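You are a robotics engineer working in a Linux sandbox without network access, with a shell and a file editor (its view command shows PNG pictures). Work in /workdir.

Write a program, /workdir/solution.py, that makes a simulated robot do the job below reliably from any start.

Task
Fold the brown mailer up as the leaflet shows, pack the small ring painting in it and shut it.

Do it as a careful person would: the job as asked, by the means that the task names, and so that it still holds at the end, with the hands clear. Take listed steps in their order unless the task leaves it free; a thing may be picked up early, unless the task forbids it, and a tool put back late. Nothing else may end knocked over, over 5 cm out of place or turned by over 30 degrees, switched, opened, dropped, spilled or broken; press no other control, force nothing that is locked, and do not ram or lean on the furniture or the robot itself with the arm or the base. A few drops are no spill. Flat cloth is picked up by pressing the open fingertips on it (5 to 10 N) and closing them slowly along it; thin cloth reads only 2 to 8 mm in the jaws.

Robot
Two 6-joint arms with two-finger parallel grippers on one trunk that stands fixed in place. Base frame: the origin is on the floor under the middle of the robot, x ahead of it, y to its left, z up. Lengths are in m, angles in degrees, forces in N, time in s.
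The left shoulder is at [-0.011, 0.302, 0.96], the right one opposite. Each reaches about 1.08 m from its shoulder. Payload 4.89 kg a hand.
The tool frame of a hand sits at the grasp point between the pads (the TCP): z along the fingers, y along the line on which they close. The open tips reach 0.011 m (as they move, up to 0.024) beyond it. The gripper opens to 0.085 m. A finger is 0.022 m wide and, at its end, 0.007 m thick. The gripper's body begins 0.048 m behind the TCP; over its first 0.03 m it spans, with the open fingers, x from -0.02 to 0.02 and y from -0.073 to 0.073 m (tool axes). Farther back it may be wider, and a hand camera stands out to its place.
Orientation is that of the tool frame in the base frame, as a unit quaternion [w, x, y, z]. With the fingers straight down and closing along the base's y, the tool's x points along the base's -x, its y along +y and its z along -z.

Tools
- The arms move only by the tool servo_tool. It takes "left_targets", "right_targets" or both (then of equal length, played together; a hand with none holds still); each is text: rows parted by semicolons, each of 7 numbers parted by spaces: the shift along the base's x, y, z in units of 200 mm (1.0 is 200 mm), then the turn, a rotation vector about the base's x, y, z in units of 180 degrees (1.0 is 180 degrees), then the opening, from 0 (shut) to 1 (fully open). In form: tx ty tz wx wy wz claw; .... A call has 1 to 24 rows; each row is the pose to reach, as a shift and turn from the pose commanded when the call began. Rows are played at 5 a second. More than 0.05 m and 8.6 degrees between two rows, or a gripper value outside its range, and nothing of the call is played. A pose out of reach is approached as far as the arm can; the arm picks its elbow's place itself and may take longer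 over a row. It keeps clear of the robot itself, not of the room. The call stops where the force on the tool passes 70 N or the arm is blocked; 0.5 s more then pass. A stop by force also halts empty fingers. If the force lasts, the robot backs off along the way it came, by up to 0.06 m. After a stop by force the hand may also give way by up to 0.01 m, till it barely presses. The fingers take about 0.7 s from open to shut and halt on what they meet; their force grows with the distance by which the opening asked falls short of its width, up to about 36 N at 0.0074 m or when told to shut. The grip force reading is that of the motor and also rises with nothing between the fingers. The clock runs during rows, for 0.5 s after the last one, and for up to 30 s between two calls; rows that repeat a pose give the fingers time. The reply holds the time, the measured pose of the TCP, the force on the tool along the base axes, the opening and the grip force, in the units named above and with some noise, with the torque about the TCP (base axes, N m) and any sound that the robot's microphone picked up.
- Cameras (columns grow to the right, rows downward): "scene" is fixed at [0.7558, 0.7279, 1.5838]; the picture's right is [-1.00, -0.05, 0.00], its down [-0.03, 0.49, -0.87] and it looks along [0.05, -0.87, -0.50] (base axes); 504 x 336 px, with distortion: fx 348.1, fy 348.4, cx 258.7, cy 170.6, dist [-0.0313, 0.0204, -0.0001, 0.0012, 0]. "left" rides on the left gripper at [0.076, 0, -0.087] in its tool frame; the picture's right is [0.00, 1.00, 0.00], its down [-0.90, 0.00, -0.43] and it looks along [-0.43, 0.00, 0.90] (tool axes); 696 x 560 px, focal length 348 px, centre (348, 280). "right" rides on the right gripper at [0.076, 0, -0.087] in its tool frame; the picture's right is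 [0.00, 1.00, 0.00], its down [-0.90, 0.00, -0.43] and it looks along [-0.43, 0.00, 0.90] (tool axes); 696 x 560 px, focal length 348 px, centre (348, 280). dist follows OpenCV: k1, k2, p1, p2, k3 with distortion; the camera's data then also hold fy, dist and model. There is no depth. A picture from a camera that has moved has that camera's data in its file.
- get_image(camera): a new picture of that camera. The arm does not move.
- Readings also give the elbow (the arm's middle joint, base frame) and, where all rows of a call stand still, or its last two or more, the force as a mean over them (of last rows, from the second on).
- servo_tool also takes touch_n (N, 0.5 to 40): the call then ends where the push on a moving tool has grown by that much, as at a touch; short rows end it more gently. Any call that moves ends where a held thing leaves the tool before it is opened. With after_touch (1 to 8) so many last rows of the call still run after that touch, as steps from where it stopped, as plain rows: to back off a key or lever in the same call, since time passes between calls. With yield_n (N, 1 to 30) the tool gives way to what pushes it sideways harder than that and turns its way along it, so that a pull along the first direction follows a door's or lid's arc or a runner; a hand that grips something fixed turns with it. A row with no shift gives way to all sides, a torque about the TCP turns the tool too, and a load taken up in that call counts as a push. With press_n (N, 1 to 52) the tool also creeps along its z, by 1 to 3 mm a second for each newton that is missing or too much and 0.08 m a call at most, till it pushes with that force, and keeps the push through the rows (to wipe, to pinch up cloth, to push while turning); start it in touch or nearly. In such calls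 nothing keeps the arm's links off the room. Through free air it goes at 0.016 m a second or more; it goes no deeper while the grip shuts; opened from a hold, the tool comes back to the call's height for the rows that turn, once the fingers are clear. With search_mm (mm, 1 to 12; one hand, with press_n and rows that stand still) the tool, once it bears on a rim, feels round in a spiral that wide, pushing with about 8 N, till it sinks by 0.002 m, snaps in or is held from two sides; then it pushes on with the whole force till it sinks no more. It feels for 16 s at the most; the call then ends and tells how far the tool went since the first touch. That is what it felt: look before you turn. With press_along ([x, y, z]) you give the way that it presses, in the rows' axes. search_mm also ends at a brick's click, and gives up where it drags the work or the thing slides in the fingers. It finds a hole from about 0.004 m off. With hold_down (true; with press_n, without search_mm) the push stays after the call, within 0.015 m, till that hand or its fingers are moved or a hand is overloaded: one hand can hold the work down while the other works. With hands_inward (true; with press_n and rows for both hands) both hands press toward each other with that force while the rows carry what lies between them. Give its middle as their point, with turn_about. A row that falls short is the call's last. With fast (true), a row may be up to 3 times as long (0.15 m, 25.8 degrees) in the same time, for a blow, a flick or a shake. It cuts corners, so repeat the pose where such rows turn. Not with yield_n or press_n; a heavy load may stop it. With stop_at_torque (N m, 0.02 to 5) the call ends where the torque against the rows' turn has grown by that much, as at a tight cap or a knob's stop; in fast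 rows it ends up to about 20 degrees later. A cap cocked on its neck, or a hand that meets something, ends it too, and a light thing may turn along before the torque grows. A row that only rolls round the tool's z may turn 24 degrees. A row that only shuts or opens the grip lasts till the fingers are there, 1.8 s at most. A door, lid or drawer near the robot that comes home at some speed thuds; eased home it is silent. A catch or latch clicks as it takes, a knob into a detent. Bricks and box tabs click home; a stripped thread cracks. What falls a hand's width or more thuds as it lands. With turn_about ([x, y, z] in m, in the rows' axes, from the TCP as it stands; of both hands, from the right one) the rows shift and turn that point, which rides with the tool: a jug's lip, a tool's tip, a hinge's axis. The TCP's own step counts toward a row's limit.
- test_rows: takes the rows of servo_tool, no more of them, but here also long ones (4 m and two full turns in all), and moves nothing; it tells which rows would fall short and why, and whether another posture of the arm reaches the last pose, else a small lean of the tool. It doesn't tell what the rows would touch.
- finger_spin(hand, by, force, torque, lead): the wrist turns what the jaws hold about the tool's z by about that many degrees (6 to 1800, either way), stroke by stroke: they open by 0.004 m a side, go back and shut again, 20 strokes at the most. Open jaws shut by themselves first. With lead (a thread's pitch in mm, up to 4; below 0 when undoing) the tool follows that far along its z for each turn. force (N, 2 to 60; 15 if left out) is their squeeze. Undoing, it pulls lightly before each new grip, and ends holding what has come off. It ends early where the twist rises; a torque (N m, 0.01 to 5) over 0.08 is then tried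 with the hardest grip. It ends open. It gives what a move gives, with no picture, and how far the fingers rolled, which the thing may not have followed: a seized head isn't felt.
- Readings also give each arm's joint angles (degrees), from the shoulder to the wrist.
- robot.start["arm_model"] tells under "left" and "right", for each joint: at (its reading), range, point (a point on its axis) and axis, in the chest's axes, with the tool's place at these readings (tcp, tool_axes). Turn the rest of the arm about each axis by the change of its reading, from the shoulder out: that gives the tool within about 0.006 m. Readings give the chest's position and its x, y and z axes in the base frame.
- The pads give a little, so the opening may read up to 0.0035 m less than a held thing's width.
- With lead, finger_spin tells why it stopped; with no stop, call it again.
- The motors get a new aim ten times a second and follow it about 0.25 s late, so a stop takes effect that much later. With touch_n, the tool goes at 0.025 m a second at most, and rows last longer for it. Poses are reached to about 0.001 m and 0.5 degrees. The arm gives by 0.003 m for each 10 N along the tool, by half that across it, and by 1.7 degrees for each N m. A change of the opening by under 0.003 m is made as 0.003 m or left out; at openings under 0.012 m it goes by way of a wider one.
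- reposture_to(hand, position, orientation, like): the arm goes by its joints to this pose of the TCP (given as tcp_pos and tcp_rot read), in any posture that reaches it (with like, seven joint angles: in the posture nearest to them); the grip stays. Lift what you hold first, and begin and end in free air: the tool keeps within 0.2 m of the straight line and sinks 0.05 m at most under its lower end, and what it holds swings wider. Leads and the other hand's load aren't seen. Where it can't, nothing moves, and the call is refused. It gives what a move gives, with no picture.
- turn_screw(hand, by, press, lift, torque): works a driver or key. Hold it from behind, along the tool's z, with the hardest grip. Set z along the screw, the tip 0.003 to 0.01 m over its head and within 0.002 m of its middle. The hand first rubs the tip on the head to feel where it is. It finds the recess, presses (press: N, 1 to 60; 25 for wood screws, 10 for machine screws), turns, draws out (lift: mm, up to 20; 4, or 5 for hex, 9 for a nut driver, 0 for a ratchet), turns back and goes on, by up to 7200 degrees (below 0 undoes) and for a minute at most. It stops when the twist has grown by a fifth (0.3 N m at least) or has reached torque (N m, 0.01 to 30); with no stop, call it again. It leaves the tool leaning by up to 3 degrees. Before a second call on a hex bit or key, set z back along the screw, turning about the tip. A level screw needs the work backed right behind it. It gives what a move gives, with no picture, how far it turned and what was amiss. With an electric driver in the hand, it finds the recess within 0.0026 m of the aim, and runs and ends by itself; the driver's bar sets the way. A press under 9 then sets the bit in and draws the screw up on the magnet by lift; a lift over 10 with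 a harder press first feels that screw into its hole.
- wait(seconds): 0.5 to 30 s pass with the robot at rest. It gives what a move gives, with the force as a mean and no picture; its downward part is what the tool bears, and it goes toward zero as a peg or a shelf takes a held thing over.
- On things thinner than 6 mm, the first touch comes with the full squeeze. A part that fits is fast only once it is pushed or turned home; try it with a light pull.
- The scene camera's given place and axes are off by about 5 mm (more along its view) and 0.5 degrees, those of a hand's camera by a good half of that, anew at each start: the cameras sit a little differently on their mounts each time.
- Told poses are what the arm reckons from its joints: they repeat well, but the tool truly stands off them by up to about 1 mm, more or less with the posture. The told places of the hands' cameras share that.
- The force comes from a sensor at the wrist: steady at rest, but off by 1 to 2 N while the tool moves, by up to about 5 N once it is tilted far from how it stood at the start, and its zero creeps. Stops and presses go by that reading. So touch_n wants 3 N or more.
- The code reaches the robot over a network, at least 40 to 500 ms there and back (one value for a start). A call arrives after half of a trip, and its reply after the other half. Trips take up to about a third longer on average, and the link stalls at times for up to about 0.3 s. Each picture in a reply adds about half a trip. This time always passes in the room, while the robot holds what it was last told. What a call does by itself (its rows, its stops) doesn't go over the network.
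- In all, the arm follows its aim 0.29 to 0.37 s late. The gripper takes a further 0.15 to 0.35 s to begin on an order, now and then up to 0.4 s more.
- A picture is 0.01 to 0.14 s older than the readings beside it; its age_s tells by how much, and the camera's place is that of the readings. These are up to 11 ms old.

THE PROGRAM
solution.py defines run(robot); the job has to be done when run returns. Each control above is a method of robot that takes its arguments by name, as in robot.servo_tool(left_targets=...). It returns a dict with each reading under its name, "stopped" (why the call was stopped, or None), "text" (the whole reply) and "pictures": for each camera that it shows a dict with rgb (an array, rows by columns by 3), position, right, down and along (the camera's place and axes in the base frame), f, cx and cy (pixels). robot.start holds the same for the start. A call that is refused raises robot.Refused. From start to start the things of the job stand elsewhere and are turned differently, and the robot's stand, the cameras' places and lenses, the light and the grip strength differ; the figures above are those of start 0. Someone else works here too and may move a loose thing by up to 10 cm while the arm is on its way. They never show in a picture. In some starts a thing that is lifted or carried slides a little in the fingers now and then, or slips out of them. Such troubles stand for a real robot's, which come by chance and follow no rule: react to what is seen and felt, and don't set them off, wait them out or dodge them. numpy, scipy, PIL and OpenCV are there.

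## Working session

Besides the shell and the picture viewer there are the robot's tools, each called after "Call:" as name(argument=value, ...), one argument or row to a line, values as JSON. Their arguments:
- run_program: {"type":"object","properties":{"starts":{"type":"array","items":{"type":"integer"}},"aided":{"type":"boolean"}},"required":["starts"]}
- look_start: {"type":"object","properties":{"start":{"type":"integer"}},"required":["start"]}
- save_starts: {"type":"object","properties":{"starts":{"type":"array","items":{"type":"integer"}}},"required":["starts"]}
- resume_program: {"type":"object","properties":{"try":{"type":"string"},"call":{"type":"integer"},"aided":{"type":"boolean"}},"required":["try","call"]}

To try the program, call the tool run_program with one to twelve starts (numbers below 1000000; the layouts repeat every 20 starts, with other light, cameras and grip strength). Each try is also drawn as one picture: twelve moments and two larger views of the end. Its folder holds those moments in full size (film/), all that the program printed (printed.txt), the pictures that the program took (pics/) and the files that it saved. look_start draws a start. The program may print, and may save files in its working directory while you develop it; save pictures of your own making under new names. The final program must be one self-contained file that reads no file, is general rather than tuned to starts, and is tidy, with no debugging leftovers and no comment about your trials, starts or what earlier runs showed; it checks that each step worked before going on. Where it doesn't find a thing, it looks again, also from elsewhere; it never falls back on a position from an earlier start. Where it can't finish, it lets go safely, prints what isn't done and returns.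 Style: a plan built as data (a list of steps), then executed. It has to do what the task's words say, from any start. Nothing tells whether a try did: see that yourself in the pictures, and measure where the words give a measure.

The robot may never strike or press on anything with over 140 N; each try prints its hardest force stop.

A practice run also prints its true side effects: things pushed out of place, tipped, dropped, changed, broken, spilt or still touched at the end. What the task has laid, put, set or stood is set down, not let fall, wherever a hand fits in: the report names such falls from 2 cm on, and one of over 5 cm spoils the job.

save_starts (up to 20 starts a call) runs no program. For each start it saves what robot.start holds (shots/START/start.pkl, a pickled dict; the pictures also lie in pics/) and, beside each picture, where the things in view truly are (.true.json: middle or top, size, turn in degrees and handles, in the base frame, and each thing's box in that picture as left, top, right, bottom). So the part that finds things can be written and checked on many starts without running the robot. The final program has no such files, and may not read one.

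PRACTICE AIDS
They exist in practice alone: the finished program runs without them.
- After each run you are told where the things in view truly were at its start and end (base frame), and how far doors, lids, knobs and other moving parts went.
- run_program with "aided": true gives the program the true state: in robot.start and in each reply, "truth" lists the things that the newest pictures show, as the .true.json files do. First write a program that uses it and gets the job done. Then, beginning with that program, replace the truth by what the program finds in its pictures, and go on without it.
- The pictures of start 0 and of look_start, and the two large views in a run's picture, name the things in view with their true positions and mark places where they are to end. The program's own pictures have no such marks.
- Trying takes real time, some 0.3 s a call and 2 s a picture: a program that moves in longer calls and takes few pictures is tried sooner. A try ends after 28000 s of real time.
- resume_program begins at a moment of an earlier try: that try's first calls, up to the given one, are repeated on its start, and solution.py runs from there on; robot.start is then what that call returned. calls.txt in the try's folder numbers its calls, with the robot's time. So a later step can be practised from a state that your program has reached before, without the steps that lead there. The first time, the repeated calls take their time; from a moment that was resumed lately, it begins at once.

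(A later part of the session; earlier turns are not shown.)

```bash
cd /workdir && sed -n 1,385p src/40_sight.py
```

```text
# ---------------------------------------------------------------- sight

PAINTING_LENGTH, PAINTING_HEIGHT, PAINTING_THICKNESS = PAINTING_SIZE = 127.0, 89.0, 17.0
DOUBT = 6.0             # evidence that a fold has to gain by leaving its likely angle
PAINTING_LEAN = (-41.0, 72.0)   # v of its lower edge, and its angle, when it leans on the box's front wall
COUNTER_DEPTH = 500.0   # mm of the counter that are searched
HOLDER_SEAT = 11.5      # mm from the counter to the lower edge of the painting in its holder


class View:
    """One picture of a hand's camera. `hand.mount` corrects the camera's told place (mm) and axes (degrees)."""

    def __init__(self, picture, hand):
        self.told_place = np.array(picture["position"])
        self.told_axes = np.column_stack([picture["right"], picture["down"], picture["along"]])
        self.focal, self.centre, self.hand = picture["f"], np.array([picture["cx"], picture["cy"]]) - 0.5, hand
        rgb = cv2.GaussianBlur(picture["rgb"].astype(np.float32), (0, 0), 0.7) + 3
        self.tint = cv2.GaussianBlur(np.log(rgb[..., 0] / rgb[..., 2]), (0, 0), 0.7)
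        self.light = rgb.mean(axis=2)
        self.seen = self.beside_robot(hand)
        self.light /= np.percentile(self.light[self.seen], 93)

    def camera(self):
        mount = self.hand.mount
        return (self.told_place + MM * self.told_axes @ mount[:3],
                self.told_axes @ from_rotvec(np.radians(mount[3:])))

    def project(self, points):
        place, axes = self.camera()
        local = (points - place) @ axes
        return self.centre + self.focal * local[:, :2] / np.maximum(local[:, 2:], 0.01)

    def on_level(self, pixels, height):
        """Where the rays through these pixels meet a level plane; rays that miss it end far away."""
        place, axes = self.camera()
        rays = at_height((pixels - self.centre) / self.focal, 1.0) @ axes.T
        return place + rays * (height - place[2]) / np.minimum(rays[:, 2:], -0.05)

    def beside_robot(self, hand):
        """The part of the picture that neither the hand's own fingers nor the other arm hide."""
        hidden = np.zeros(self.light.shape, np.uint8)
        place, axes, _ = hand.measured(0)
        half, tip = hand.width / 2, tip_reach(hand.width)
        blocks = [((-19, 23), (-30, 30), (-65, -49))]
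        for side in (1, -1):
            blocks += [((-11, 11), side * np.array([half, half + 8]), (tip - 20, tip)),
                       ((-11, 11), side * np.array([half, half + 13]), (tip - 46, tip - 20)),
                       ((-16, 16), side * np.array([0.8 * half, half + 30]), (-65, tip - 46)),
                       ((-19, 19), side * np.array([0.55 * half, half + 30]), (-65, tip - 58))]
        for block in blocks:
            corners = self.project(place + MM * np.array(list(itertools.product(*block))) @ axes.T)
            cv2.fillConvexPoly(hidden, cv2.convexHull(corners.astype(np.int32)), 1)
        other = hand.other
        place, axes, _ = other.measured(0)
        fingers = finger_balls(other.width)
        centres = np.vstack([other.arm.body(other.joints), place + MM * fingers[:, :3] @ axes.T])
        depths = (centres - self.told_place) @ self.told_axes[:, 2] / MM
        for pixel, depth, radius in zip(self.project(centres), depths, np.r_[BODY_RADII, fingers[:, 3]]):
            if depth > 1.5 * radius:
                cv2.circle(hidden, tuple(int(x) for x in pixel), int(1.2 * self.focal * radius / depth), 1, -1)
        return cv2.dilate(hidden, np.ones((17, 17), np.uint8)) == 0

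    def over_counter(self, edge):
        rows, columns = np.indices(self.light.shape)
        ground = self.on_level(np.c_[columns.ravel(), rows.ravel()], edge.origin[2])
        return (edge.to_local(ground)[:, 1] > 2).reshape(self.light.shape)


def sample(image, pixels):
    """The image's values at these pixels; zero outside it."""
    pixels = np.asarray(pixels)
    return ndimage.map_coordinates(image, [pixels[..., 1], pixels[..., 0]], output=np.float32, order=1)


def soft(value, threshold, width):
    """-1 well below the threshold, 1 well above it."""
    return np.clip((value - threshold) / width, -1, 1)


def card_tint(view):
    """How brown the card is in this camera: the browner of the two kinds of bright pixels."""
    tints = view.tint[view.seen & (view.light > 0.45)]
    split = np.percentile(tints, [50, 99]).mean()
    for _ in range(10):
        brown = np.median(tints[tints > split])
        split = (brown + np.median(tints[tints <= split])) / 2
    return brown


def card_evidence(view, edge):
    """1 where the picture shows card, -1 where it shows something else, 0 where it shows nothing.

    The floor is brownish too, but darker than lit card and less brown than shaded card.
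    """
    brown = soft(view.tint, view.hand.brown - 0.19, 0.07)
    lit = np.minimum(brown, soft(view.light, 0.36, 0.06))
    if edge is None:
        return view.seen * lit
    shaded = np.minimum(soft(view.tint, view.hand.brown + 0.11, 0.06), soft(view.light, 0.16, 0.03))
    return view.seen * np.where(view.over_counter(edge), brown, np.maximum(lit, shaded))


def blue_evidence(view):
    """The same for those faces of the painting that look upward: they are bluish, even where they gleam."""
    return view.seen * np.minimum(-soft(view.light, 0.7, 0.05), -soft(view.tint, view.hand.brown - 0.43, 0.05))


def painting_evidence(view, edge):
    """The same for the whole painting, the darkest thing on the counter. Its wooden holder may hide part of it."""
    dark = np.where(view.tint < view.hand.brown - 0.1, -soft(view.light, 0.37, 0.05), 0)
    return view.seen * np.where(view.over_counter(edge), dark, np.minimum(dark, np.maximum(blue_evidence(view), 0)))


def counter_evidence(view):
    """The same for the counter's pale top."""
    return view.seen * np.minimum(-soft(view.tint, view.hand.brown - 0.19, 0.07), soft(view.light, 0.62, 0.06))


def find_edges(view, evidence, pixels, normals, reach):
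    """How far along each outward normal the thing's edge lies; NaN where the picture shows none."""
    steps = np.arange(-reach - 4, reach + 4.1, 0.5)
    lines = pixels[:, None] + steps[:, None] * normals[:, None]
    drop = np.r_[np.ones(8), 0, -np.ones(8)] / 8
    score = ndimage.correlate1d(sample(evidence, lines), drop)[:, 8:-8] - 0.2 * np.abs(steps[8:-8]) / reach
    best = score.argmax(axis=1)
    slope = np.abs(np.gradient(sample(view.light, lines), axis=1))
    near = best[:, None] + np.arange(3, 14)
    weights = np.take_along_axis(slope, near, axis=1) ** 3 + 1e-12
    return np.where(score.max(axis=1) > 1.15, (weights * steps[near]).sum(axis=1) / weights.sum(axis=1), np.nan)


class Shape:
    """A thing made of flat parts. A state (mm, degrees) holds x, y, z, yaw and the angles that `arrange` uses."""

    def __init__(self, outlines, heights, arrange):
        self.arrange, self.faces, self.rims = arrange, {}, {}
        for name, outline in outlines.items():
            below, above = (at_height(outline, height) for height in heights)
            walls = [np.array([below[i - 1], below[i], above[i], above[i - 1]]) for i in range(len(outline))]
            self.faces[name] = [below, above] + (walls if np.ptp(heights) > CARD else [])
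            points, ways = zip(*[along_outline(face, 5) for face in self.faces[name]])
            self.rims[name] = np.vstack(points), np.vstack(ways)

    def placed(self, state):
        frame = frame_of(state)
        return {name: (MM * frame.axes @ turn, frame.to_base(shift))
                for name, (turn, shift) in self.arrange(state).items()}

    def rim(self, state):
        """Points along all edges of the shape, and for each a point a little farther along its edge."""
        parts = [(*self.rims[name], turn, shift) for name, (turn, shift) in self.placed(state).items()]
        return (np.vstack([points @ turn.T + shift for points, _, turn, shift in parts]),
                np.vstack([(points + ways) @ turn.T + shift for points, ways, turn, shift in parts]))

    def mask(self, view, state, scale=1.0):
        faces = [face @ turn.T + shift for name, (turn, shift) in self.placed(state).items()
                 for face in self.faces[name]]
        pixels = np.clip((view.project(np.vstack(faces)) + 0.5) * scale - 0.5, -2e4, 2e4)
        mask = np.zeros([int(size * scale) for size in view.light.shape], np.uint8)
        for polygon in np.split((16 * pixels).astype(np.int32), np.cumsum([len(face) for face in faces])[:-1]):
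            cv2.fillPoly(mask, [polygon], 1, shift=4)
        return mask

    def silhouette(self, view, state):
        """Which points of the rim bound the shape in the picture, their pixels and their outward normals."""
        pixels, ahead = (view.project(points) for points in self.rim(state))
        ways = ahead - pixels
        lengths = np.linalg.norm(ways, axis=1, keepdims=True)
        normals = ways[:, ::-1] * [1, -1] / np.maximum(lengths, 1e-9)
        mask = self.mask(view, state, 3)
        free = [np.max([sample(mask, 3 * (pixels + side * way * normals) + 1) for way in (0.9, 3, 6)], axis=0) < 0.5
                for side in (1, -1)]
        normals *= np.where(free[0], 1, -1)[:, None]
        shown = sample(view.seen.astype(np.uint8), pixels + 4 * normals) > 0.9
        chosen = np.flatnonzero((free[0] != free[1]) & shown & (lengths[:, 0] > 0.25))
        return chosen, pixels[chosen], normals[chosen]

    def match(self, view, evidence, guesses, keys, likely=None):
        """The state, near the best of the guesses, that covers most of the evidence.

        The angles in `likely` keep their values unless the picture speaks against them.
        """
        half, quarter = (cv2.resize(evidence.astype(np.float32), None, fx=scale, fy=scale,
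                                    interpolation=cv2.INTER_AREA) for scale in (0.5, 0.25))

        def score(state):
            doubt = sum(np.sqrt(abs(state[name] - angle)) + max(0, -state[name])
                        for name, angle in (likely or {}).items())
            return float((half * self.mask(view, state, 0.5)).sum()) - DOUBT * doubt

        def slide(state):
            covered = cv2.matchTemplate(np.pad(quarter, 30), self.mask(view, state, 0.25).astype(np.float32),
                                        cv2.TM_CCORR)
            middle = self.rim(state)[0].mean(axis=0)
            pixel = view.project(middle[None]) + 4 * (np.array(cv2.minMaxLoc(covered)[3]) - 30)
            shift = (view.on_level(pixel, middle[2])[0] - middle) / MM
            return {**state, "x": state["x"] + shift[0], "y": state["y"] + shift[1]}

        def climb(state):
            best = score(state)
            for step in (16, 8, 4):
                gained = True
                while gained:
                    gained = False
                    for key, way in itertools.product(keys, (step, -step)):
                        trial = {**state, key: state[key] + (way / 2 if key == "yaw" else way)}
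                        value = score(trial)
                        if value > best:
                            state, best, gained = trial, value, True
            return state

        return max(map(climb, sorted(map(slide, guesses), key=score)[-4:]), key=score)

    def fit(self, shown, state, spreads, mount=None, reaches=(10, 5, 3, 3)):
        """Move the state's values named in `spreads` till the silhouette lies on the edges in the pictures.

        `shown` holds pairs of a view and its evidence. A camera's `mount`, if given, is corrected too.
        Returns the state and the share of the silhouette that lies on an edge.
        """
        keys = list(spreads)
        start = np.r_[[state[key] for key in keys], [] if mount is None else np.zeros(6)]
        spread = np.r_[list(spreads.values()), [] if mount is None else [3, 3, 3, 0.3, 0.3, 0.3]]

        def at(values):
            if mount is not None:
                mount[:] = values[len(keys):]
            return {**state, **dict(zip(keys, values))}

        def misses(values):
            points = self.rim(at(values))[0]
            return np.concatenate([((view.project(points[chosen]) - goals) * normals).sum(axis=1)
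                                   for view, chosen, goals, normals in found])

        values = start if mount is None else np.r_[start[:len(keys)], mount]
        for reach in reaches:
            found, count = [], 0
            for view, evidence in shown:
                chosen, pixels, normals = self.silhouette(view, at(values))
                offsets = find_edges(view, evidence, pixels, normals, reach)
                good, count = np.isfinite(offsets), count + len(chosen)
                found.append((view, chosen[good], (pixels + offsets[:, None] * normals)[good], normals[good]))
            miss = misses(values)
            slopes = np.array([(misses(values + 0.1 * nudge) - miss) / 0.1 for nudge in np.eye(len(values))]).T
            change = np.zeros(len(values))
            for _ in range(8):
                weighted = slopes.T / (1 + ((miss + slopes @ change) / (0.25 * reach)) ** 2)
                change = -np.linalg.solve(weighted @ slopes + np.diag(spread ** -2.0),
                                          weighted @ miss + (values - start) / spread ** 2)
            values = values + change
        share = (np.abs(misses(values)) < 1.5).sum() / max(count, 80 * len(shown))
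        return at(values), share


def frame_of(state):
    return Frame(MM * np.array([state["x"], state["y"], state["z"]]), state["yaw"])


def state_of(frame, angles):
    return {**dict(zip("xyz", frame.origin / MM)), "yaw": frame.yaw, **angles}


def rest_painting(state):
    """The painting rests at the frame's origin, raised by `lean` toward +v and turned by `heel` in its own plane."""
    turn = turning([1, 0, 0], state["lean"]) @ turning(UP, state["heel"])
    return {"painting": (turn, UP * (np.abs(turn[2]) @ PAINTING_SIZE) / 2)}


def painting_pose(state):
    """The painting's middle, and its axes along its length, its height and its thickness."""
    turn, middle = PAINTING.placed(state)["painting"]
    return middle, turn / MM


MAILER = Shape({name: panel[3] for name, panel in PANELS.items()}, (0.0, CARD), fold)
PAINTING = Shape({"painting": mirrored([(PAINTING_LENGTH / 2, side * PAINTING_HEIGHT / 2) for side in (-1, 1)])},
                 (-PAINTING_THICKNESS / 2, PAINTING_THICKNESS / 2), rest_painting)


def blobs(evidence, opening=5, most=4):
    """The pixels of each connected patch of evidence, the largest first."""
    patches = cv2.morphologyEx((evidence > 0).astype(np.uint8), cv2.MORPH_OPEN, np.ones((opening, opening)))
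    count, labels, stats, _ = cv2.connectedComponentsWithStats(patches)
    return [np.argwhere(labels == label)[:, ::-1]
            for label in sorted(range(1, count), key=lambda label: -stats[label, cv2.CC_STAT_AREA])[:most]]


def guesses_on(view, pixels, state, middle, yaws):
    """States at these yaws that put the shape's point `middle` (in its own frame) on the middle of a patch."""
    spot = np.median(view.on_level(pixels, MM * (state["z"] + middle[2])), axis=0) / MM
    return [{**state, "yaw": yaw, **dict(zip("xy", spot - turning(UP, yaw) @ middle))} for yaw in yaws]


def find_blank(view):
    """The flat blank on a counter of unknown height, and the share of its outline that fits."""
    evidence, fits = card_evidence(view, None), [(None, 0.0)]
    for pixels, sector in itertools.product(blobs(evidence)[:1], range(0, 360, 60)):
        guesses = [guess for drop in range(250, 650, 50)
                   for guess in guesses_on(view, pixels, {"z": view.told_place[2] / MM - drop},
                                           BLANK_MIDDLE, range(sector, sector + 60, 15))]
        state = MAILER.match(view, evidence, guesses, ("x", "y", "z", "yaw"))
        fits.append(MAILER.fit([(view, evidence)], state, dict(x=50, y=50, z=50, yaw=20), reaches=(14, 10, 5, 3, 3)))
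    return max(fits, key=lambda fit: fit[1])


def find_mailer(view, evidence, last, hoped, locked, turns):
    """The mailer, and the share of its outline that fits.

    It is sought near its `last` state, with and without the folds `hoped` for. `locked` folds do not give.
    """
    last = {**dict.fromkeys(hoped, 0.0), **last, **locked}
    likely = {name: angle for name, angle in {**last, **hoped}.items() if name in PANELS and name not in locked}
    guesses = [{**last, "yaw": last["yaw"] + turn,
                **{name: last[name] + part * (angle - last[name]) for name, angle in hoped.items()}}
               for part in ((0, 0.35, 0.7, 1) if hoped else (0,)) for turn in turns]
    state = MAILER.match(view, evidence, guesses, ("x", "y", "yaw", *likely), likely)
    slack = {name: 1.5 for name in ("lid", "flap", ("wing", 1), ("wing", -1))}
    spreads = {"x": 10, "y": 10, "yaw": 5, **slack, **dict.fromkeys(likely, 4)}
    state, share = MAILER.fit([(view, evidence)], {**dict.fromkeys(slack, 0.0), **state}, spreads, reaches=(8, 4, 3, 3))
    return {name: value for name, value in state.items() if name in last}, share


def find_painting(views, edge):
    """The painting, and the share of its outline that fits: in its holder, on the counter, or else propped up."""
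    shown = [(view, painting_evidence(view, edge)) for view in views]
    rests = ((HOLDER_SEAT, 90.0, [{}]), (0.0, 90.0, [{}, {"heel": 5, "z": 1}]), (0.0, 0.0, [{}, {"lean": 5}]))
    found = [(0.0, None, 0.0)]
    for (view, evidence), (seat, lean, freedoms) in itertools.product(shown, rests):
        resting = {"z": edge.origin[2] / MM + seat, "lean": lean, "heel": 0.0}
        for pixels in blobs(evidence * view.over_counter(edge)):
            if 300 < len(pixels) < 30000:
                guesses = guesses_on(view, pixels, resting, rest_painting(resting)["painting"][1], range(0, 180, 15))
                rough = PAINTING.match(view, evidence, guesses, ("x", "y", "yaw"))
                for free in freedoms:
                    state, share = PAINTING.fit(shown, rough, dict(x=20, y=20, yaw=15, **free))
                    covered = sum((PAINTING.mask(other, state) * (dark > 0)).sum() for other, dark in shown)
                    if abs(edge.to_local(frame_of(state).origin)[1]) < COUNTER_DEPTH:
                        likely = (0.7 if free else 1) * (1 if lean else 0.75)
                        found.append((likely * share * np.sqrt(covered), state, share))
    return max(found, key=lambda option: option[0])[1:]


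def find_packed(view, box):
    """The painting in the box, leaning on the front wall or flat on the floor; None if it does not show there."""
    def spots(pixels, height):
        return box.to_local(view.on_level(pixels, box.origin[2] + MM * height))[:, :2].astype(np.float32)

    patches = [pixels for pixels in blobs(blue_evidence(view), 3, 40)
               if len(pixels) > 100 and (np.abs(spots(pixels, WALL).mean(axis=0)) < (BASE_U, BASE_V + 25)).all()]
    if not patches:
        return None
    tops = [spots(pixels, PAINTING_HEIGHT) for pixels in patches]
    in_line = [top for top in tops if abs(top[:, 1].mean() - tops[0][:, 1].mean()) < 8]
    (u, v), size, _ = cv2.minAreaRect(np.vstack(in_line))
    if min(size) < 30 and max(size) > 0.7 * PAINTING_LENGTH and v < -45:
        hidden = max(0, PAINTING_LENGTH - max(size)) / 2
        return leaning_painting(box, np.clip(0, u - hidden, u + hidden), v)
    (u, v), size, _ = cv2.minAreaRect(spots(np.vstack(patches), CARD + PAINTING_THICKNESS))
    if min(size) > 45 and max(size) < PAINTING_LENGTH + 11:
        return state_of(Frame(box.at(u, v, CARD), box.yaw), {"lean": 0.0, "heel": 0.0})
    return None


def agreement(view, evidence, shape, state):
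    """The share of the shape's silhouette that has the thing just inside it and something else just outside.

    Deep shade can pass for card, so the mailer also agrees where it is clearly browner than what lies outside.
    """
    chosen, pixels, normals = shape.silhouette(view, state)
    depths = (shape.rim(state)[0][chosen] - view.told_place) @ view.told_axes[:, 2]
    steps = normals * (6 * MM * view.focal / np.maximum(depths, 0.05))[:, None]
    inside, outside = sample(evidence, pixels - steps), sample(evidence, pixels + steps)
    browner = sample(view.tint, pixels - steps) - sample(view.tint, pixels + steps)
    agrees = (inside - outside > 1) | ((inside > 0) & (browner > 0.12) & (shape is MAILER))
    shown = (inside != 0) & (outside != 0)
    return agrees[shown].mean() if shown.sum() > 30 else 1.0


def leaning_painting(box, u=0.0, v=-BASE_V):
    """The state of the painting when it leans on the front wall, with the middle of its upper edge at u, v."""
    lean = 180 - PAINTING_LEAN[1]
    return state_of(Frame(box.at(u, v - PAINTING_HEIGHT / 2 * cosd(lean), CARD), box.yaw), {"lean": lean, "heel": 0.0})
```

```bash
cd /workdir && cat src/90_plan.py; tail -50 runs/152_start814/calls.txt | cut -c1-200
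```

```text
# ---------------------------------------------------------------- checks

def surveyed(job, _):
    return "painting" in job.room.things


def overhanging(job, _):
    job.look()
    return job.height_felt and job.edge.to_local(job.box.to_base(BLANK_MIDDLE))[1] < WORK_DEPTH + 30


def creased(job, folds):
    """The picture shows these panels at about these angles."""
    job.look(folds)
    return all(abs(job.folds.get(name, 0) - angle) < 20 for name, angle in folds.items())


def locked(job, folds):
    """The wall's tabs have clicked into the floor, and the picture shows the box so."""
    job.look(folds)
    return folds.keys() <= job.locked.keys()


def painting_inside(job, _):
    state = find_packed(job.look(), job.box)
    if state:
        job.note_painting(state)
    return state is not None


def painting_flat(job, _):
    return painting_inside(job, _) and job.painting["lean"] < 45


def lid_down(job, folds):
    """From above a lid that stands ajar looks shut, so the camera also looks across it from behind."""
    if not creased(job, folds):
        return False
    view = job.view_of(job.box.at(0, 0, WALL), job.box.yaw - job.edge.yaw + 135, 380, (42, 54))
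    shut, ajar = (MAILER.mask(view, state_of(job.box, {**job.folds, "lid": lid})) for lid in (88, 80))
    strip = ajar > cv2.dilate(shut, np.ones((3, 3), np.uint8))
    return card_evidence(view, job.edge)[strip].sum() <= 0.4 * strip.sum()


# ---------------------------------------------------------------- the plan

# The mailer is brought to the step's `station`; `folds` are the angles that its panels have once the step is done.
Step = namedtuple("Step", "name station action arguments check folds", defaults=({},))

PLAN = [
    Step("find the mailer and the painting", None, survey, (), surveyed),
    Step("draw the blank to the counter's edge", None, drag_blank, (), overhanging),
    Step("fold the front wall up", folding_station, fold_wall, ("front",), creased, {"front": 82.0}),
    Step("fold the back wall up", folding_station, fold_wall, ("back",), creased, {"back": 80.0}),
    Step("fold the first two ears in", folding_station, fold_ears, (1,), creased, ears(1)),
    Step("fold the other two ears in", turned_station, fold_ears, (-1,), creased, ears(-1)),
    Step("roll the first side wall over and lock it", turned_station, roll_side, (-1,), locked, side_wall(-1)),
    Step("roll the other side wall over and lock it", folding_station, roll_side, (1,), locked, side_wall(1)),
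    Step("stand the painting in the box", packing_station, stand_painting, (), painting_inside),
    Step("lay the painting flat", None, lay_painting, (), painting_flat),
    Step("fold one wing of the lid in", closing_station, fold_wing, (1,), creased, {("wing", 1): 84.0}),
    Step("fold the other wing in", closing_station, fold_wing, (-1,), creased, {("wing", -1): 84.0}),
    Step("fold the flap", closing_station, fold_flap, (), creased, {"flap": 55.0}),
    Step("shut the lid", closing_station, shut_lid, (), lid_down, {"lid": 90.0, "flap": 90.0}),
]
TRIES = 5


def withdraw(job):
    """The hands that are at work set down what they carry, let go and draw back; the left one clears the view."""
    for hand in (job.left, job.right):
        if hand.busy:
            hand.pose = hand.measured(hand.pose[2])
            if len(hand.load):
                hand.touch(moved(hand.pose, -0.25 * UP), 5)
                hand.load = hand.load[:0]
            hand.grip(min(FULL_OPEN, hand.width + 20))
            hand.play(densify(hand.pose, [backed(hand.pose, 80)]))
            hand.busy = False
    if job.edge and job.edge.to_local(job.left.pose[0])[1] > 0:
        job.left.go_home()


def carry_out(job, step):
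    """Do the step and see that it worked, trying again if it did not; tell whether it is done."""
    for attempt in range(TRIES):
        job.wary = attempt == 0
        try:
            withdraw(job)
            if attempt and step.check(job, step.folds):
                return True
            if step.station:
                bring(job, step.station(job))
            step.action(job, *step.arguments)
            if step.check(job, step.folds):
                return True
            print(f"{step.name}: it has not worked")
        except (Trouble, ValueError, job.robot.Refused) as trouble:
            print(f"{step.name}: {trouble}")
    return False


def run(robot):
    job = Job(robot)
    for number, step in enumerate(PLAN):
        if not carry_out(job, step):
            withdraw(job)
            print("Not done: " + "; ".join(left.name for left in PLAN[number:]))
            return
    print("The mailer is folded, packed and shut.")
219 535.5 s servo_tool
220 537.6 s servo_tool
221 539.5 s servo_tool
222 540.6 s servo_tool
223 543.9 s servo_tool
224 544.0 s get_image
225 547.4 s servo_tool
226 547.5 s get_image
227 551.1 s servo_tool
228 553.0 s servo_tool
229 554.7 s servo_tool
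230 555.9 s servo_tool
231 557.6 s servo_tool
232 558.9 s servo_tool
233 560.2 s servo_tool
234 561.5 s servo_tool
235 563.3 s servo_tool
236 565.0 s servo_tool
237 566.1 s servo_tool
238 567.7 s servo_tool
239 571.4 s servo_tool
240 571.5 s get_image
241 572.8 s servo_tool
242 572.8 s get_image
243 576.3 s servo_tool
244 579.9 s servo_tool
245 581.8 s servo_tool
246 583.5 s servo_tool
247 584.5 s servo_tool
248 587.9 s servo_tool
249 587.9 s get_image
250 591.5 s servo_tool
251 595.0 s servo_tool
252 596.9 s servo_tool
253 598.6 s servo_tool
254 599.8 s servo_tool
255 603.2 s servo_tool
256 603.2 s get_image
257 606.8 s servo_tool
258 610.3 s servo_tool
259 612.4 s servo_tool
260 614.0 s servo_tool
261 615.2 s servo_tool
262 618.5 s servo_tool
263 618.5 s get_image
264 622.1 s servo_tool
265 625.6 s servo_tool
266 627.5 s servo_tool
267 629.2 s servo_tool
268 630.3 s servo_tool
```

View /workdir/runs/152_start814/pics/306_right.png

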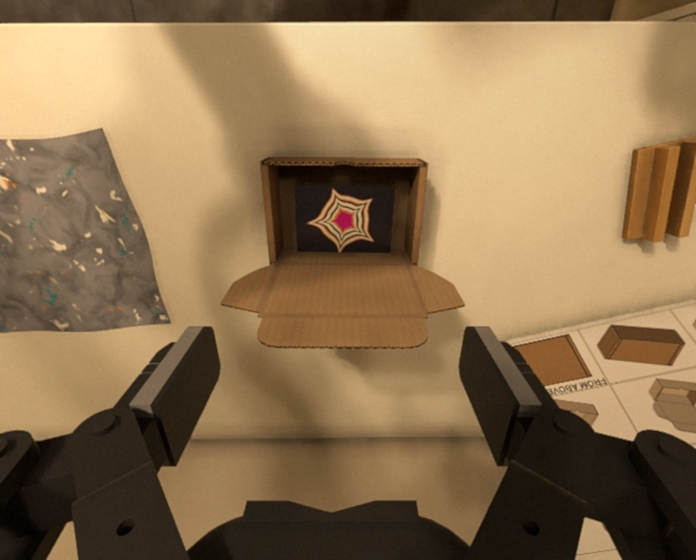

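```bash
cd /workdir && cat lib.py && cat py && grep -n "def lay_painting" -A48 src/80_skills.py && grep -n "def stand_painting" -A75 src/80_skills.py && cat runs/152_start814/pics/306_right.json
```

```text
import glob
for _f in sorted(glob.glob('/workdir/src/[1-9]*.py'))+['/workdir/devlib.py']: exec(compile(open(_f).read(),_f,'exec'))
class Still:
    def __init__(s,k): s.start=startdata(k)
def hands(k):
    r=Still(k); room=Room(); L=Hand(r,'left',room); R=Hand(r,'right',room); L.other=R; R.other=L; return r,room,L,R
def overlay(view,rgb,shape,state,evidence=None):
    im=np.clip(rgb[...,::-1]*min(2.2,200/np.percentile(rgb,95)),0,255).astype(np.uint8).copy(); im[~view.seen]//=2; im[~view.seen,0]+=60
    if state:
        ch,px,n=shape.silhouette(view,state); off=find_edges(view,evidence,px,n,3) if evidence is not None else np.zeros(len(px))
        for p,o in zip(px,off): cv2.circle(im,(int(round(p[0])),int(round(p[1]))),1,(0,255,0) if abs(o)<1.5 else (0,0,255),-1)
    return im
def sheet(path,ims,cols,sc=1):
    ims=[cv2.resize(a,None,fx=sc,fy=sc,interpolation=cv2.INTER_AREA) for a in ims]
    while len(ims)%cols: ims.append(ims[0]*0)
    cv2.imwrite(path,np.vstack([np.hstack(ims[i:i+cols]) for i in range(0,len(ims),cols)]))
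def logged(run,k):
    "the views that a try logged, with hands that stand as they stood"
    r,room,L,R=hands(k); out=[]
    for e in pickle.load(open(f'/workdir/runs/{run}_start{k}/log.pkl','rb')):
        L.reply,R.reply=e['L'],e['R']; v=View(e['pic'],R if e.get('hand','right')=='right' else L); v.rgb=e['pic']['rgb']; v.truth={'truth':e['truth']}; v.tag=e.get('tag',''); v.entry=e; out.append(v)
    return out,L,R
#!/bin/bash
cd /workdir; PYTHONPATH=/workdir:$PYTHONPATH exec python3 "$@"
233:def lay_painting(job):
234-    """Lay the leaning painting flat on the box's floor."""
235-    if job.painting["lean"] < 45:
236-        return
237-    hand, box = job.right, job.box
238-    side = laying_side(job, box)[1]
239-    middle, axes = painting_pose(job.painting)
240-    _, *carry, down = laying_poses(box, side)
241-    take_hold(job, hand, painting_grip(middle, side * box.u, axes[:, 1], 0), 40, 70, "painting")
242-    hand.move(*carry, shift=0.02)
243-    hand.touch(down, 3)
244-    if hand.width < PAINTING_THICKNESS / 2:
245-        raise Trouble("the painting has slipped from the fingers")
246-    for pose in painting_descent(box, side):
247-        hand.move(pose, settle=1)
248-    clear = moved(hand.pose, -0.006 * box.v)
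249-    hand.move(clear, moved(clear, 0.12 * UP))
250-
251-
252-def fold_wing(job, side):
253-    """One hand holds the lid while the other sweeps this wing in."""
254-    box = job.box
255-    holder, pusher = (job.left, job.right) if side > 0 else (job.right, job.left)
256-    start = wing_push(box, side, 0, gap=12)
257-    beside = moved(start, 0.045 * side * box.u)
258-    pusher.travel(moved(beside, -0.07 * box.v))
259-    take_hold(job, holder, lid_hold(box, side), 40, 80)
260-    pusher.move(beside, start, *[wing_push(box, side, angle) for angle in np.linspace(0, WING_OVERFOLD, 14)])
261-    pusher.dwell()
262-    out = wing_push(box, side, 75, gap=25)
263-    pusher.move(wing_push(box, side, 110), wing_push(box, side, 75), out, moved(out, 0.06 * side * box.u))
264-    let_go(holder, 40, 80)
265-    job.left.move(moved(job.left.pose, -0.1 * job.edge.v))
266-
267-
268-def fold_flap(job):
269-    """The left hand holds the tray while the right one bends the flap over the lid's edge."""
270-    hand, box, start = job.right, job.box, job.folds.get("flap", 0.0)
271-    hand.travel(backed(opened(flap_pinch(box, 0, start), 36), 70))
272-    take_hold(job, job.left, tray_hold(box), 24, 60)
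273-    take_hold(job, hand, flap_pinch(box, 0, start), 36, 70)
274-    hand.move(*[flap_pinch(box, -18 * min(1, 1.5 * part), start + (104 - start) * part)
275-                for part in np.arange(1, 15) / 14], settle=6)
276-    hand.move(flap_pinch(box, -9, 80), flap_pinch(box, 0, 58))
277-    let_go(hand, 30, 60)
278-    let_go(job.left, 24, 60)
279-    job.left.move(moved(job.left.pose, -0.1 * box.u))
280-
281-
198:def stand_painting(job):
199-    """Take the painting from its holder, or from where it has slipped to, and stand it against the front wall."""
200-    job.look_for_painting()
201-    for _ in range(7):
202-        pushes = needed_pushes(job)
203-        if not pushes:
204-            break
205-        free = [push for push in pushes if push.room_beside(job.room.things["mailer"]) > 2]
206-        if free:
207-            push_painting(job, free[0])
208-        else:
209-            del job.stations["packing"]
210-            job.look()
211-            bring(job, packing_station(job))
212-        job.look_for_painting()
213-    box, picks = job.box, painting_picks(job)
214-    if not picks or best_pick(job, picks, box).room < 1:
215-        del job.stations["packing"]
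216-        raise Trouble("the painting cannot be brought to the box where that stands")
217-    hand, _, grip, _, _, (over, low, down) = best_pick(job, picks, box)
218-    take_hold(job, hand, grip, grip[2], 70, "painting")
219-    hand.other.go_home()
220-    rim = (job.room.things.pop("painting") - grip[0]) @ grip[1] / MM
221-    hand.load = np.c_[rim, np.full(len(rim), 5.0)]
222-    hand.move(moved(hand.pose, 0.03 * UP), shift=0.01)
223-    hand.move(moved(hand.pose, 0.03 * UP))
224-    hand.travel(over)
225-    hand.move(low)
226-    hand.touch(down, 3)
227-    hand.load = hand.load[:0]
228-    job.note_painting(leaning_painting(box))
229-    let_go(hand, 34, 90)
230-    job.left.go_home()
231-
232-
233-def lay_painting(job):
234-    """Lay the leaning painting flat on the box's floor."""
235-    if job.painting["lean"] < 45:
236-        return
237-    hand, box = job.right, job.box
238-    side = laying_side(job, box)[1]
239-    middle, axes = painting_pose(job.painting)
240-    _, *carry, down = laying_poses(box, side)
241-    take_hold(job, hand, painting_grip(middle, side * box.u, axes[:, 1], 0), 40, 70, "painting")
242-    hand.move(*carry, shift=0.02)
243-    hand.touch(down, 3)
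244-    if hand.width < PAINTING_THICKNESS / 2:
245-        raise Trouble("the painting has slipped from the fingers")
246-    for pose in painting_descent(box, side):
247-        hand.move(pose, settle=1)
248-    clear = moved(hand.pose, -0.006 * box.v)
249-    hand.move(clear, moved(clear, 0.12 * UP))
250-
251-
252-def fold_wing(job, side):
253-    """One hand holds the lid while the other sweeps this wing in."""
254-    box = job.box
255-    holder, pusher = (job.left, job.right) if side > 0 else (job.right, job.left)
256-    start = wing_push(box, side, 0, gap=12)
257-    beside = moved(start, 0.045 * side * box.u)
258-    pusher.travel(moved(beside, -0.07 * box.v))
259-    take_hold(job, holder, lid_hold(box, side), 40, 80)
260-    pusher.move(beside, start, *[wing_push(box, side, angle) for angle in np.linspace(0, WING_OVERFOLD, 14)])
261-    pusher.dwell()
262-    out = wing_push(box, side, 75, gap=25)
263-    pusher.move(wing_push(box, side, 110), wing_push(box, side, 75), out, moved(out, 0.06 * side * box.u))
264-    let_go(holder, 40, 80)
265-    job.left.move(moved(job.left.pose, -0.1 * job.edge.v))
266-
267-
268-def fold_flap(job):
269-    """The left hand holds the tray while the right one bends the flap over the lid's edge."""
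270-    hand, box, start = job.right, job.box, job.folds.get("flap", 0.0)
271-    hand.travel(backed(opened(flap_pinch(box, 0, start), 36), 70))
272-    take_hold(job, job.left, tray_hold(box), 24, 60)
273-    take_hold(job, hand, flap_pinch(box, 0, start), 36, 70)
{"position": [0.5893, -0.347, 1.3746], "right": [0.7107, 0.7035, 0.0076], "down": [0.6336, -0.6449, 0.4275], "along": [0.3057, -0.299, -0.904], "f": 347.5, "cx": 348.0, "cy": 280.0, "age_s": 0.033}
```

```bash
cd /workdir && grep -n "def look" -A75 src/60_job.py; grep -n "def view_of" -A40 src/60_job.py; grep -n "def note_painting" -A14 src/60_job.py; ls vp*.py; ls runs | tail -50
```

```text
73:    def look(self, hoped=None):
74-        """Find the mailer anew, from elsewhere and farther off if need be; return the picture that shows it."""
75-        middle = self.room.things["mailer"].mean(axis=0)
76-        for azimuth, span in ((-90, 430), (-45, 430), (-135, 430), (-90, 560)):
77-            view = self.view_of(middle, azimuth, span)
78-            if self.recognise(view, hoped or {}):
79-                return view
80-        raise Trouble("the mailer is not to be seen")
81-
82:    def look_for_painting(self):
83-        """Find the painting outside the box, near where it was last or else along the counter."""
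84-        here = self.edge.to_local(self.box.origin)[0]
85-        spots = [painting_pose(self.painting)[0]] if self.painting else []
86-        for spot in spots + [self.edge.at(here + along, 150) for along in (-250, 0, -450, 300, 550)]:
87-            for _ in range(3):
88-                state, share = find_painting([self.view_of(spot, azimuth, 380) for azimuth in (-90, 0)], self.edge)
89-                if share < 0.1:
90-                    break
91-                aim, spot = spot, painting_pose(state)[0]
92-                if share > 0.28 and np.linalg.norm(spot - aim) < 0.09:
93-                    return self.note_painting(state)
94-        raise Trouble("the painting is not to be seen")
95-
96-    def confirm(self, thing="mailer"):
97-        """Glance at the thing before a hand closes in: it has to lie where it was seen."""
98-        if not self.wary:
99-            return
100-        view = self.picture()
101-        if thing == "painting" and not self.packed():
102-            share = agreement(view, painting_evidence(view, self.edge), PAINTING, self.painting)
103-        else:
104-            share = agreement(*self.beside_painting(view), MAILER, state_of(self.box, self.folds))
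105-        if share < 0.25:
106-            raise Trouble(f"the {thing} is no longer where it was")
39:    def view_of(self, target, azimuth=-90, span=430, slants=(18, 30, 42)):
40-        """A picture of the target, from as near to this azimuth (from the counter's edge) as the arm gets.
41-
42-        Where the target lies too far off, the camera aims short of it.
43-        """
44-        homeward = MM * heading(bearing(self.right.arm.base - target))
45-        options = itertools.product(range(-120, 121, 15), slants, (0, 100, 200), range(0, 301, 60))
46-        poses = (vantage(target + short * homeward, self.edge.yaw + azimuth + turn, slant, span + more)
47-                 for turn, slant, more, short in sorted(options, key=lambda option: np.abs(option) @ (1, 3, 1, 4)))
48-        roomy = (pose for pose in poses if self.right.room_at([pose], self.left.joints, in_air=True) > 5)
49-        for pose in itertools.islice(roomy, 40):
50-            if self.right.route(pose):
51-                self.right.travel(pose, settle=1)
52-                break
53-        self.left.busy = self.right.busy = False
54-        return self.picture()
55-
56-    def beside_painting(self, view):
57-        """The view without the part in which a painting that stands in the box hides the card."""
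58-        if self.painting and self.painting["lean"] > 45 and self.packed():
59-            view = copy.copy(view)
60-            view.seen = view.seen & (cv2.dilate(PAINTING.mask(view, self.painting), np.ones((15, 15), np.uint8)) == 0)
61-        return view, card_evidence(view, self.edge)
62-
63-    def recognise(self, view, hoped):
64-        """Note the mailer as the picture shows it, with or without the folds `hoped` for; tell whether it does."""
65-        for turns in ((0,), range(-60, 61, 20)):
66-            state, share = find_mailer(*self.beside_painting(view), state_of(self.box, self.folds),
67-                                       hoped, self.locked, turns)
68-            if share > 0.55:
69-                self.note_mailer(state)
70-                return True
71-        return False
72-
73-    def look(self, hoped=None):
74-        """Find the mailer anew, from elsewhere and farther off if need be; return the picture that shows it."""
75-        middle = self.room.things["mailer"].mean(axis=0)
76-        for azimuth, span in ((-90, 430), (-45, 430), (-135, 430), (-90, 560)):
77-            view = self.view_of(middle, azimuth, span)
78-            if self.recognise(view, hoped or {}):
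79-                return view
29:    def note_painting(self, state):
30-        self.painting = state
31-        self.room.things["painting"] = PAINTING.rim(state)[0][::3]
32-
33-    def packed(self):
34-        return np.abs(self.box.to_local(frame_of(self.painting).origin)[:2]).max() < BASE_V + 10
35-
36-    def picture(self):
37-        return View(self.robot.get_image(camera="right")["pictures"]["right"], self.right)
38-
39-    def view_of(self, target, azimuth=-90, span=430, slants=(18, 30, 42)):
40-        """A picture of the target, from as near to this azimuth (from the counter's edge) as the arm gets.
41-
42-        Where the target lies too far off, the camera aims short of it.
43-        """
vp.py
vp2.py
vp3.py
vp4.py
vp5.py
vpq.py
141_start620
141_start621
141_start623
141_start626
141_start627
141_start629
141_start630
141_start632
141_start637
141_start639
141_start649
141_start669
142_start702
142_start704
142_start705
142_start708
142_start711
142_start713
142_start714
142_start715
142_start716
142_start718
144_start713
145_start713
146_start629
146_start669
147_start669
148_start669
149_start669
150_start629
151_start800
151_start801
151_start802
151_start803
151_start808
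151_start809
151_start810
151_start811
151_start813
151_start816
152_start804
152_start805
152_start806
152_start807
152_start812
152_start814
152_start815
152_start817
152_start818
152_start819
```

```bash
cd /workdir && grep -n "brown" src/*.py | grep -v "40_sight" ; sed -n 1,30p src/60_job.py; grep -n "def survey" -A42 src/*.py | cut -d- -f3- ; grep -n "def vantage" -A12 src/50_poses.py; grep -n "def startdata" -A8 devlib.py; grep -n "def side_wall" -A5 src/*.py; grep -n "def ears" -A4 src/*.py; grep -n "def measured" -A6 src/20_rig.py; grep -n "def width" -A4 src/20_rig.py; grep -n "def joints" -A4 src/20_rig.py; ls shots | head -50
```

```text
src/20_rig.py:196:        self.mount, self.brown = np.zeros(6), None  # the camera's error, and the tint of card in it
src/70_moving.py:21:        hand.brown = card_tint(view)


# ---------------------------------------------------------------- what the robot knows

class Job:
    """The hands, and what the right hand's camera has shown of the mailer, the painting and the counter."""

    def __init__(self, robot):
        self.robot, self.room = robot, Room()
        self.left, self.right = Hand(robot, "left", self.room), Hand(robot, "right", self.room)
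        self.left.other, self.right.other = self.right, self.left
        self.box, self.folds, self.locked, self.painting = None, {}, {}, None
        self.ground, self.first_views, self.height_felt = None, None, False
        self.stations = {}
        self.wary = True    # whether to glance at a thing before a hand closes in on it

    @property
    def edge(self):
        return self.room.edge

    @property
    def flat(self):
        return self.folds.get("front", 0) < 45

    def note_mailer(self, state):
        self.box, self.folds = frame_of(state), {name: state[name] for name in PANELS if state.get(name, 0) > 8}
        self.room.things["mailer"] = self.box.to_base(card_points(self.folds))

    def note_painting(self, state):
        self.painting = state
src/70_moving.py:43:def survey(job):
    """Look the counter over, from several sides."""
    job.right.mount[:] = 0
    if job.box is None:
        glimpse_blank(job)
    else:
        job.look()
    middle = job.box.to_base(BLANK_MIDDLE)
    views = [job.view_of(middle + MM * along * job.edge.u, azimuth)
             for along, azimuth in ((0, 0), (200, -90), (-220, -90), (0, -180))]
    job.first_views = views, state_of(job.box, {})
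    adjust_camera(job)
    job.note_mailer(job.first_views[1])
    job.ground = Ground(job.edge, *job.first_views)
    painting, share = find_painting(views, job.edge)
    job.painting = painting if share > 0.05 else None
    job.look_for_painting()


def close_in(job, hand, ready, stand_off, thing="mailer"):
    """Go to the pose along the fingers, after a last glance at the thing; from less far off where room is short."""
    hand.travel(hand.first_free(backed(ready, part * stand_off) for part in (1.0, 0.85, 0.7)), settle=1)
    job.confirm(thing)
    hand.approach(ready)


def shut_on(hand, thickness):
    """Shut the fingers on a thing of this thickness; it reads thicker if it lies askew between them."""
    hand.grip(0)
    if not 0.75 * thickness - 0.5 < hand.width < thickness + 4.6:
        raise Trouble(f"the {hand.name} hand's fingers did not find what they were to hold")


def take_hold(job, hand, pose, opening, stand_off, thing="mailer"):
    close_in(job, hand, opened(pose, opening), stand_off, thing)
    shut_on(hand, CARD if thing == "mailer" else PAINTING_THICKNESS)


def let_go(hand, opening, way):
    """Open the fingers and draw them back."""
    hand.grip(opening)
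    hand.move(backed(hand.pose, way))


src/90_plan.py:5:def surveyed(job, _):
    return "painting" in job.room.things


def overhanging(job, _):
    job.look()
    return job.height_felt and job.edge.to_local(job.box.to_base(BLANK_MIDDLE))[1] < WORK_DEPTH + 30


def creased(job, folds):
    """The picture shows these panels at about these angles."""
    job.look(folds)
    return all(abs(job.folds.get(name, 0) - angle) < 20 for name, angle in folds.items())


def locked(job, folds):
    """The wall's tabs have clicked into the floor, and the picture shows the box so."""
    job.look(folds)
    return folds.keys() <= job.locked.keys()


def painting_inside(job, _):
    state = find_packed(job.look(), job.box)
    if state:
        job.note_painting(state)
    return state is not None


def painting_flat(job, _):
    return painting_inside(job, _) and job.painting["lean"] < 45


def lid_down(job, folds):
    """From above a lid that stands ajar looks shut, so the camera also looks across it from behind."""
    if not creased(job, folds):
        return False
    view = job.view_of(job.box.at(0, 0, WALL), job.box.yaw - job.edge.yaw + 135, 380, (42, 54))
    shut, ajar = (MAILER.mask(view, state_of(job.box, {**job.folds, "lid": lid})) for lid in (88, 80))
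    strip = ajar > cv2.dilate(shut, np.ones((3, 3), np.uint8))
    return card_evidence(view, job.edge)[strip].sum() <= 0.4 * strip.sum()


# ---------------------------------------------------------------- the plan
14:def vantage(target, azimuth, slant, span):
15-    """The camera `span` mm from the target, which it sees above the open fingers."""
16-    inward = -heading(azimuth)
17-    axes = tool_axes(dipping(inward, 108 - slant), -inward)
18-    return target - MM * span * dipping(inward, 90 - slant) - axes @ CAMERA_PLACE, axes, FULL_OPEN
19-
20-
21-def pinch(box, panel, folds, spot, way, camera, lift=0.0):
22-    """The pads on both faces of a panel. The tips' `spot` and the fingers' `way` are given on the flat blank."""
23-    turn, shift = fold(folds)[panel]
24-    axes = box.axes @ turn @ tool_axes(heading(way), camera * heading(way + 90))
25-    return tip_pose(box.to_base(turn @ [*spot, CARD / 2] + shift + lift * UP), axes)
26-
23:def startdata(k): return pickle.load(open(f'/workdir/shots/{k if os.path.exists(f"/workdir/shots/{k}") else k%20}/start.pkl','rb'))
24-def trueedge(k):
25-    "origin at the foot of the left base; u along the edge to the right, v into the counter"
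26-    a,c=json.load(open('/workdir/edges.json'))[str(k%20)]; n=heading(a); L=np.array([0.06,0.42,0.911])
27-    return Frame(L+n*(c-n@L),a-90)
28-def say(h,tag='',fr=None):
29-    r=h.reply; F=h.force; p=h.measured(0); t=p[0]+p[1][:,2]*tip_reach(h.width)*MM
30-    extra={k:v for k,v in r.items() if not k.startswith(('left','right','chest')) and k not in('text','t','truth','pictures','stopped')}
31-    if fr: t=fr.to_local(t); F=F@fr.axes
src/30_model.py:53:def side_wall(side):
src/30_model.py-54-    return {(name, side): 90.0 for name in ("outer", "top", "inner", "front ear", "back ear")} | UPRIGHT
src/30_model.py-55-
src/30_model.py-56-
src/30_model.py-57-def fold(angles):
src/30_model.py-58-    """name -> (rotation, shift) that takes flat coordinates (z from the underside) to folded ones."""
src/30_model.py:49:def ears(side):
src/30_model.py-50-    return {("front ear", side): 80.0, ("back ear", side): 80.0}
src/30_model.py-51-
src/30_model.py-52-
src/30_model.py-53-def side_wall(side):
201:    def measured(self, opening):
202-        w, x, y, z = self.read("tcp_rot")
203-        return np.array(self.read("tcp_pos")), Rotation.from_quat([x, y, z, w]).as_matrix(), opening
204-
205-    @property
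206-    def width(self):
207-        return self.read("gripper_width") / MM
206:    def width(self):
207-        return self.read("gripper_width") / MM
208-
209-    @property
210-    def tip(self):
215:    def joints(self):
216-        return np.array(self.read("joint angles"))[self.arm.used]
217-
218-    @property
219-    def force(self):
0
1
10
1000
1001
1002
1003
1004
1005
1006
1007
1008
1009
1010
1011
1012
1013
1014
1015
1016
1017
1018
1019
1020
1021
1022
1023
1024
1025
1026
1027
1028
1029
1030
1031
1032
1033
1034
1035
1036
1037
1038
1039
1040
1041
1042
1043
1044
1045
1046
```

```bash
cd /workdir && sed -n 1,42p src/70_moving.py; sed -n 20,48p src/30_model.py; grep -n "CAMERA_PLACE =" src/*.py; grep -n "def read" -A4 src/20_rig.py; for d in runs/15[12]_* runs/14[12]_*; do echo -n "$d $(ls $d/pics/*_right.png | wc -l); "; done; ls -d runs/1[2-4]* | wc -l
```

```text
# ---------------------------------------------------------------- finding things and moving the mailer about

WORK_DEPTH = 70.0   # mm from the counter's edge to the mailer's middle: a finger then fits under its near side
PRESSED_TIP = 2.2   # mm above the counter that a fingertip's lowest edge reads when it presses on the flat card
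DRAG_LEAD = 1.24    # the fingertips creep on the card, so they go this much farther than it is to go
# Where the flat blank can be pinched, on either side of it.
SPOTS = [(45, -88), (75, -88), (116, -85), (116, -95), (182, -28), (182, 28), (120, 86), (118, 95), (103, 190),
         (45, 256), (0, 256)]


def glimpse_blank(job):
    """The first sight of the blank and the counter's edge; the hand turns and tips till it has both."""
    hand, view = job.right, View(job.robot.start["pictures"]["right"], job.right)
    start = hand.pose
    for tip, turn in ((0, 0), (20, 0), (20, 45), (20, -45), (35, 0), (0, 0)):
        if tip or turn or hand.pose is not start:
            hand.move((start[0], turning(UP, turn) @ turning([0, -1, 0], tip) @ start[1], FULL_OPEN), settle=1)
            view = job.picture()
        hand.brown = card_tint(view)
        state, share = find_blank(view)
        job.room.edge = find_counter_edge([view], MM * state["z"], job.left.arm.base) if share > 0.6 else None
        if job.edge:
            return job.note_mailer(state)
    raise Trouble("no flat mailer is to be seen on the counter")


def adjust_camera(job, height=None):
    """Correct the camera's mount so that all first views agree on the blank, at this height if it is known."""
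    views, state = job.first_views
    spreads = dict(x=20, y=20, yaw=5, **({"z": 20} if height is None else {}))
    state, share = MAILER.fit([(view, card_evidence(view, job.edge)) for view in views],
                              state if height is None else {**state, "z": height / MM}, spreads, job.right.mount)
    if share < 0.7:
        raise Trouble("the pictures disagree on where the mailer lies")
    above = [view for view in views if job.edge.to_local(view.told_place)[1] > -30] or views
    edge = find_counter_edge(above, MM * state["z"], job.left.arm.base, job.edge) or job.edge
    job.room.edge = Frame([*edge.origin[:2], MM * state["z"]], edge.yaw)
    job.first_views = views, state


    panels = {
        "base": (None, None, None, mirrored([(BASE_U, -BASE_V), (BASE_U, BASE_V)])),
        "front": ("base", (0, -BASE_V), (-1, 0), mirrored(notch[::-1] + [(90, -114.5), (90, -BASE_V)])),
        "back": ("base", (0, BASE_V), (1, 0), mirrored([(90, BASE_V), (90, LID_HINGE_V)])),
        "lid": ("back", (0, LID_HINGE_V), (1, 0), mirrored([(LID_U, LID_HINGE_V), (LID_U, FLAP_HINGE_V)])),
        "flap": ("lid", (0, FLAP_HINGE_V), (1, 0), mirrored([(78, FLAP_HINGE_V)] + flap_corner)),
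    }
    ear = [(90, 64.3), (144, 64.3), (147.8, 68.5), (147.8, 96.8), (123.5, 110.3), (90, 112.4)]
    sides = {
        "front ear": ("front", 90, [(u, -v) for u, v in reversed(ear)]),
        "back ear": ("back", 90, ear),
        "outer": ("base", BASE_U, [(BASE_U, -63.3), (146.2, -63.3), (146.2, 63.3), (BASE_U, 63.3)]),
        "top": ("outer", 146.2, [(146.2, -59), (153.1, -58.7), (153.1, 58.7), (146.2, 59)]),
        "inner": ("top", 153.1, [(153.1, -58.7), (205, -55.8), (205, 55.8), (153.1, 58.7)]),
        "wing": ("lid", LID_U, [(LID_U, 117.5), (90, 119), (101, 127.5), (112, 141), (126.7, 167.5),
                                (126.7, 212), (LID_U, 228)]),
    }
    for side in (1, -1):
        for name, (parent, hinge_u, outline) in sides.items():
            parent = (parent, side) if parent in sides else parent
            panels[name, side] = (parent, (side * hinge_u, 0), (0, -side),
                                  [(side * u, v) for u, v in outline][::side])
    return panels


PANELS = make_panels()
UPRIGHT = {"front": 90.0, "back": 90.0}


src/20_rig.py:7:CAMERA_PLACE = np.array([0.076, 0.0, -0.087])
198:    def read(self, key):
199-        return self.reply[f"{self.name}_{key}"]
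200-
201-    def measured(self, opening):
202-        w, x, y, z = self.read("tcp_rot")
runs/151_start800 49; runs/151_start801 49; runs/151_start802 51; runs/151_start803 51; runs/151_start808 49; runs/151_start809 55; runs/151_start810 49; runs/151_start811 49; runs/151_start813 49; runs/151_start816 51; runs/152_start804 53; runs/152_start805 51; runs/152_start806 49; runs/152_start807 51; runs/152_start812 53; runs/152_start814 43; runs/152_start815 47; runs/152_start817 49; runs/152_start818 49; runs/152_start819 53; runs/141_start620 47; runs/141_start621 51; runs/141_start623 51; runs/141_start626 51; runs/141_start627 53; runs/141_start629 57; runs/141_start630 49; runs/141_start632 51; runs/141_start637 47; runs/141_start639 53; runs/141_start649 55; runs/141_start669 56; runs/142_start702 51; runs/142_start704 53; runs/142_start705 51; runs/142_start708 49; runs/142_start711 49; runs/142_start713 39; runs/142_start714 51; runs/142_start715 49; runs/142_start716 51; runs/142_start718 49; 103
```

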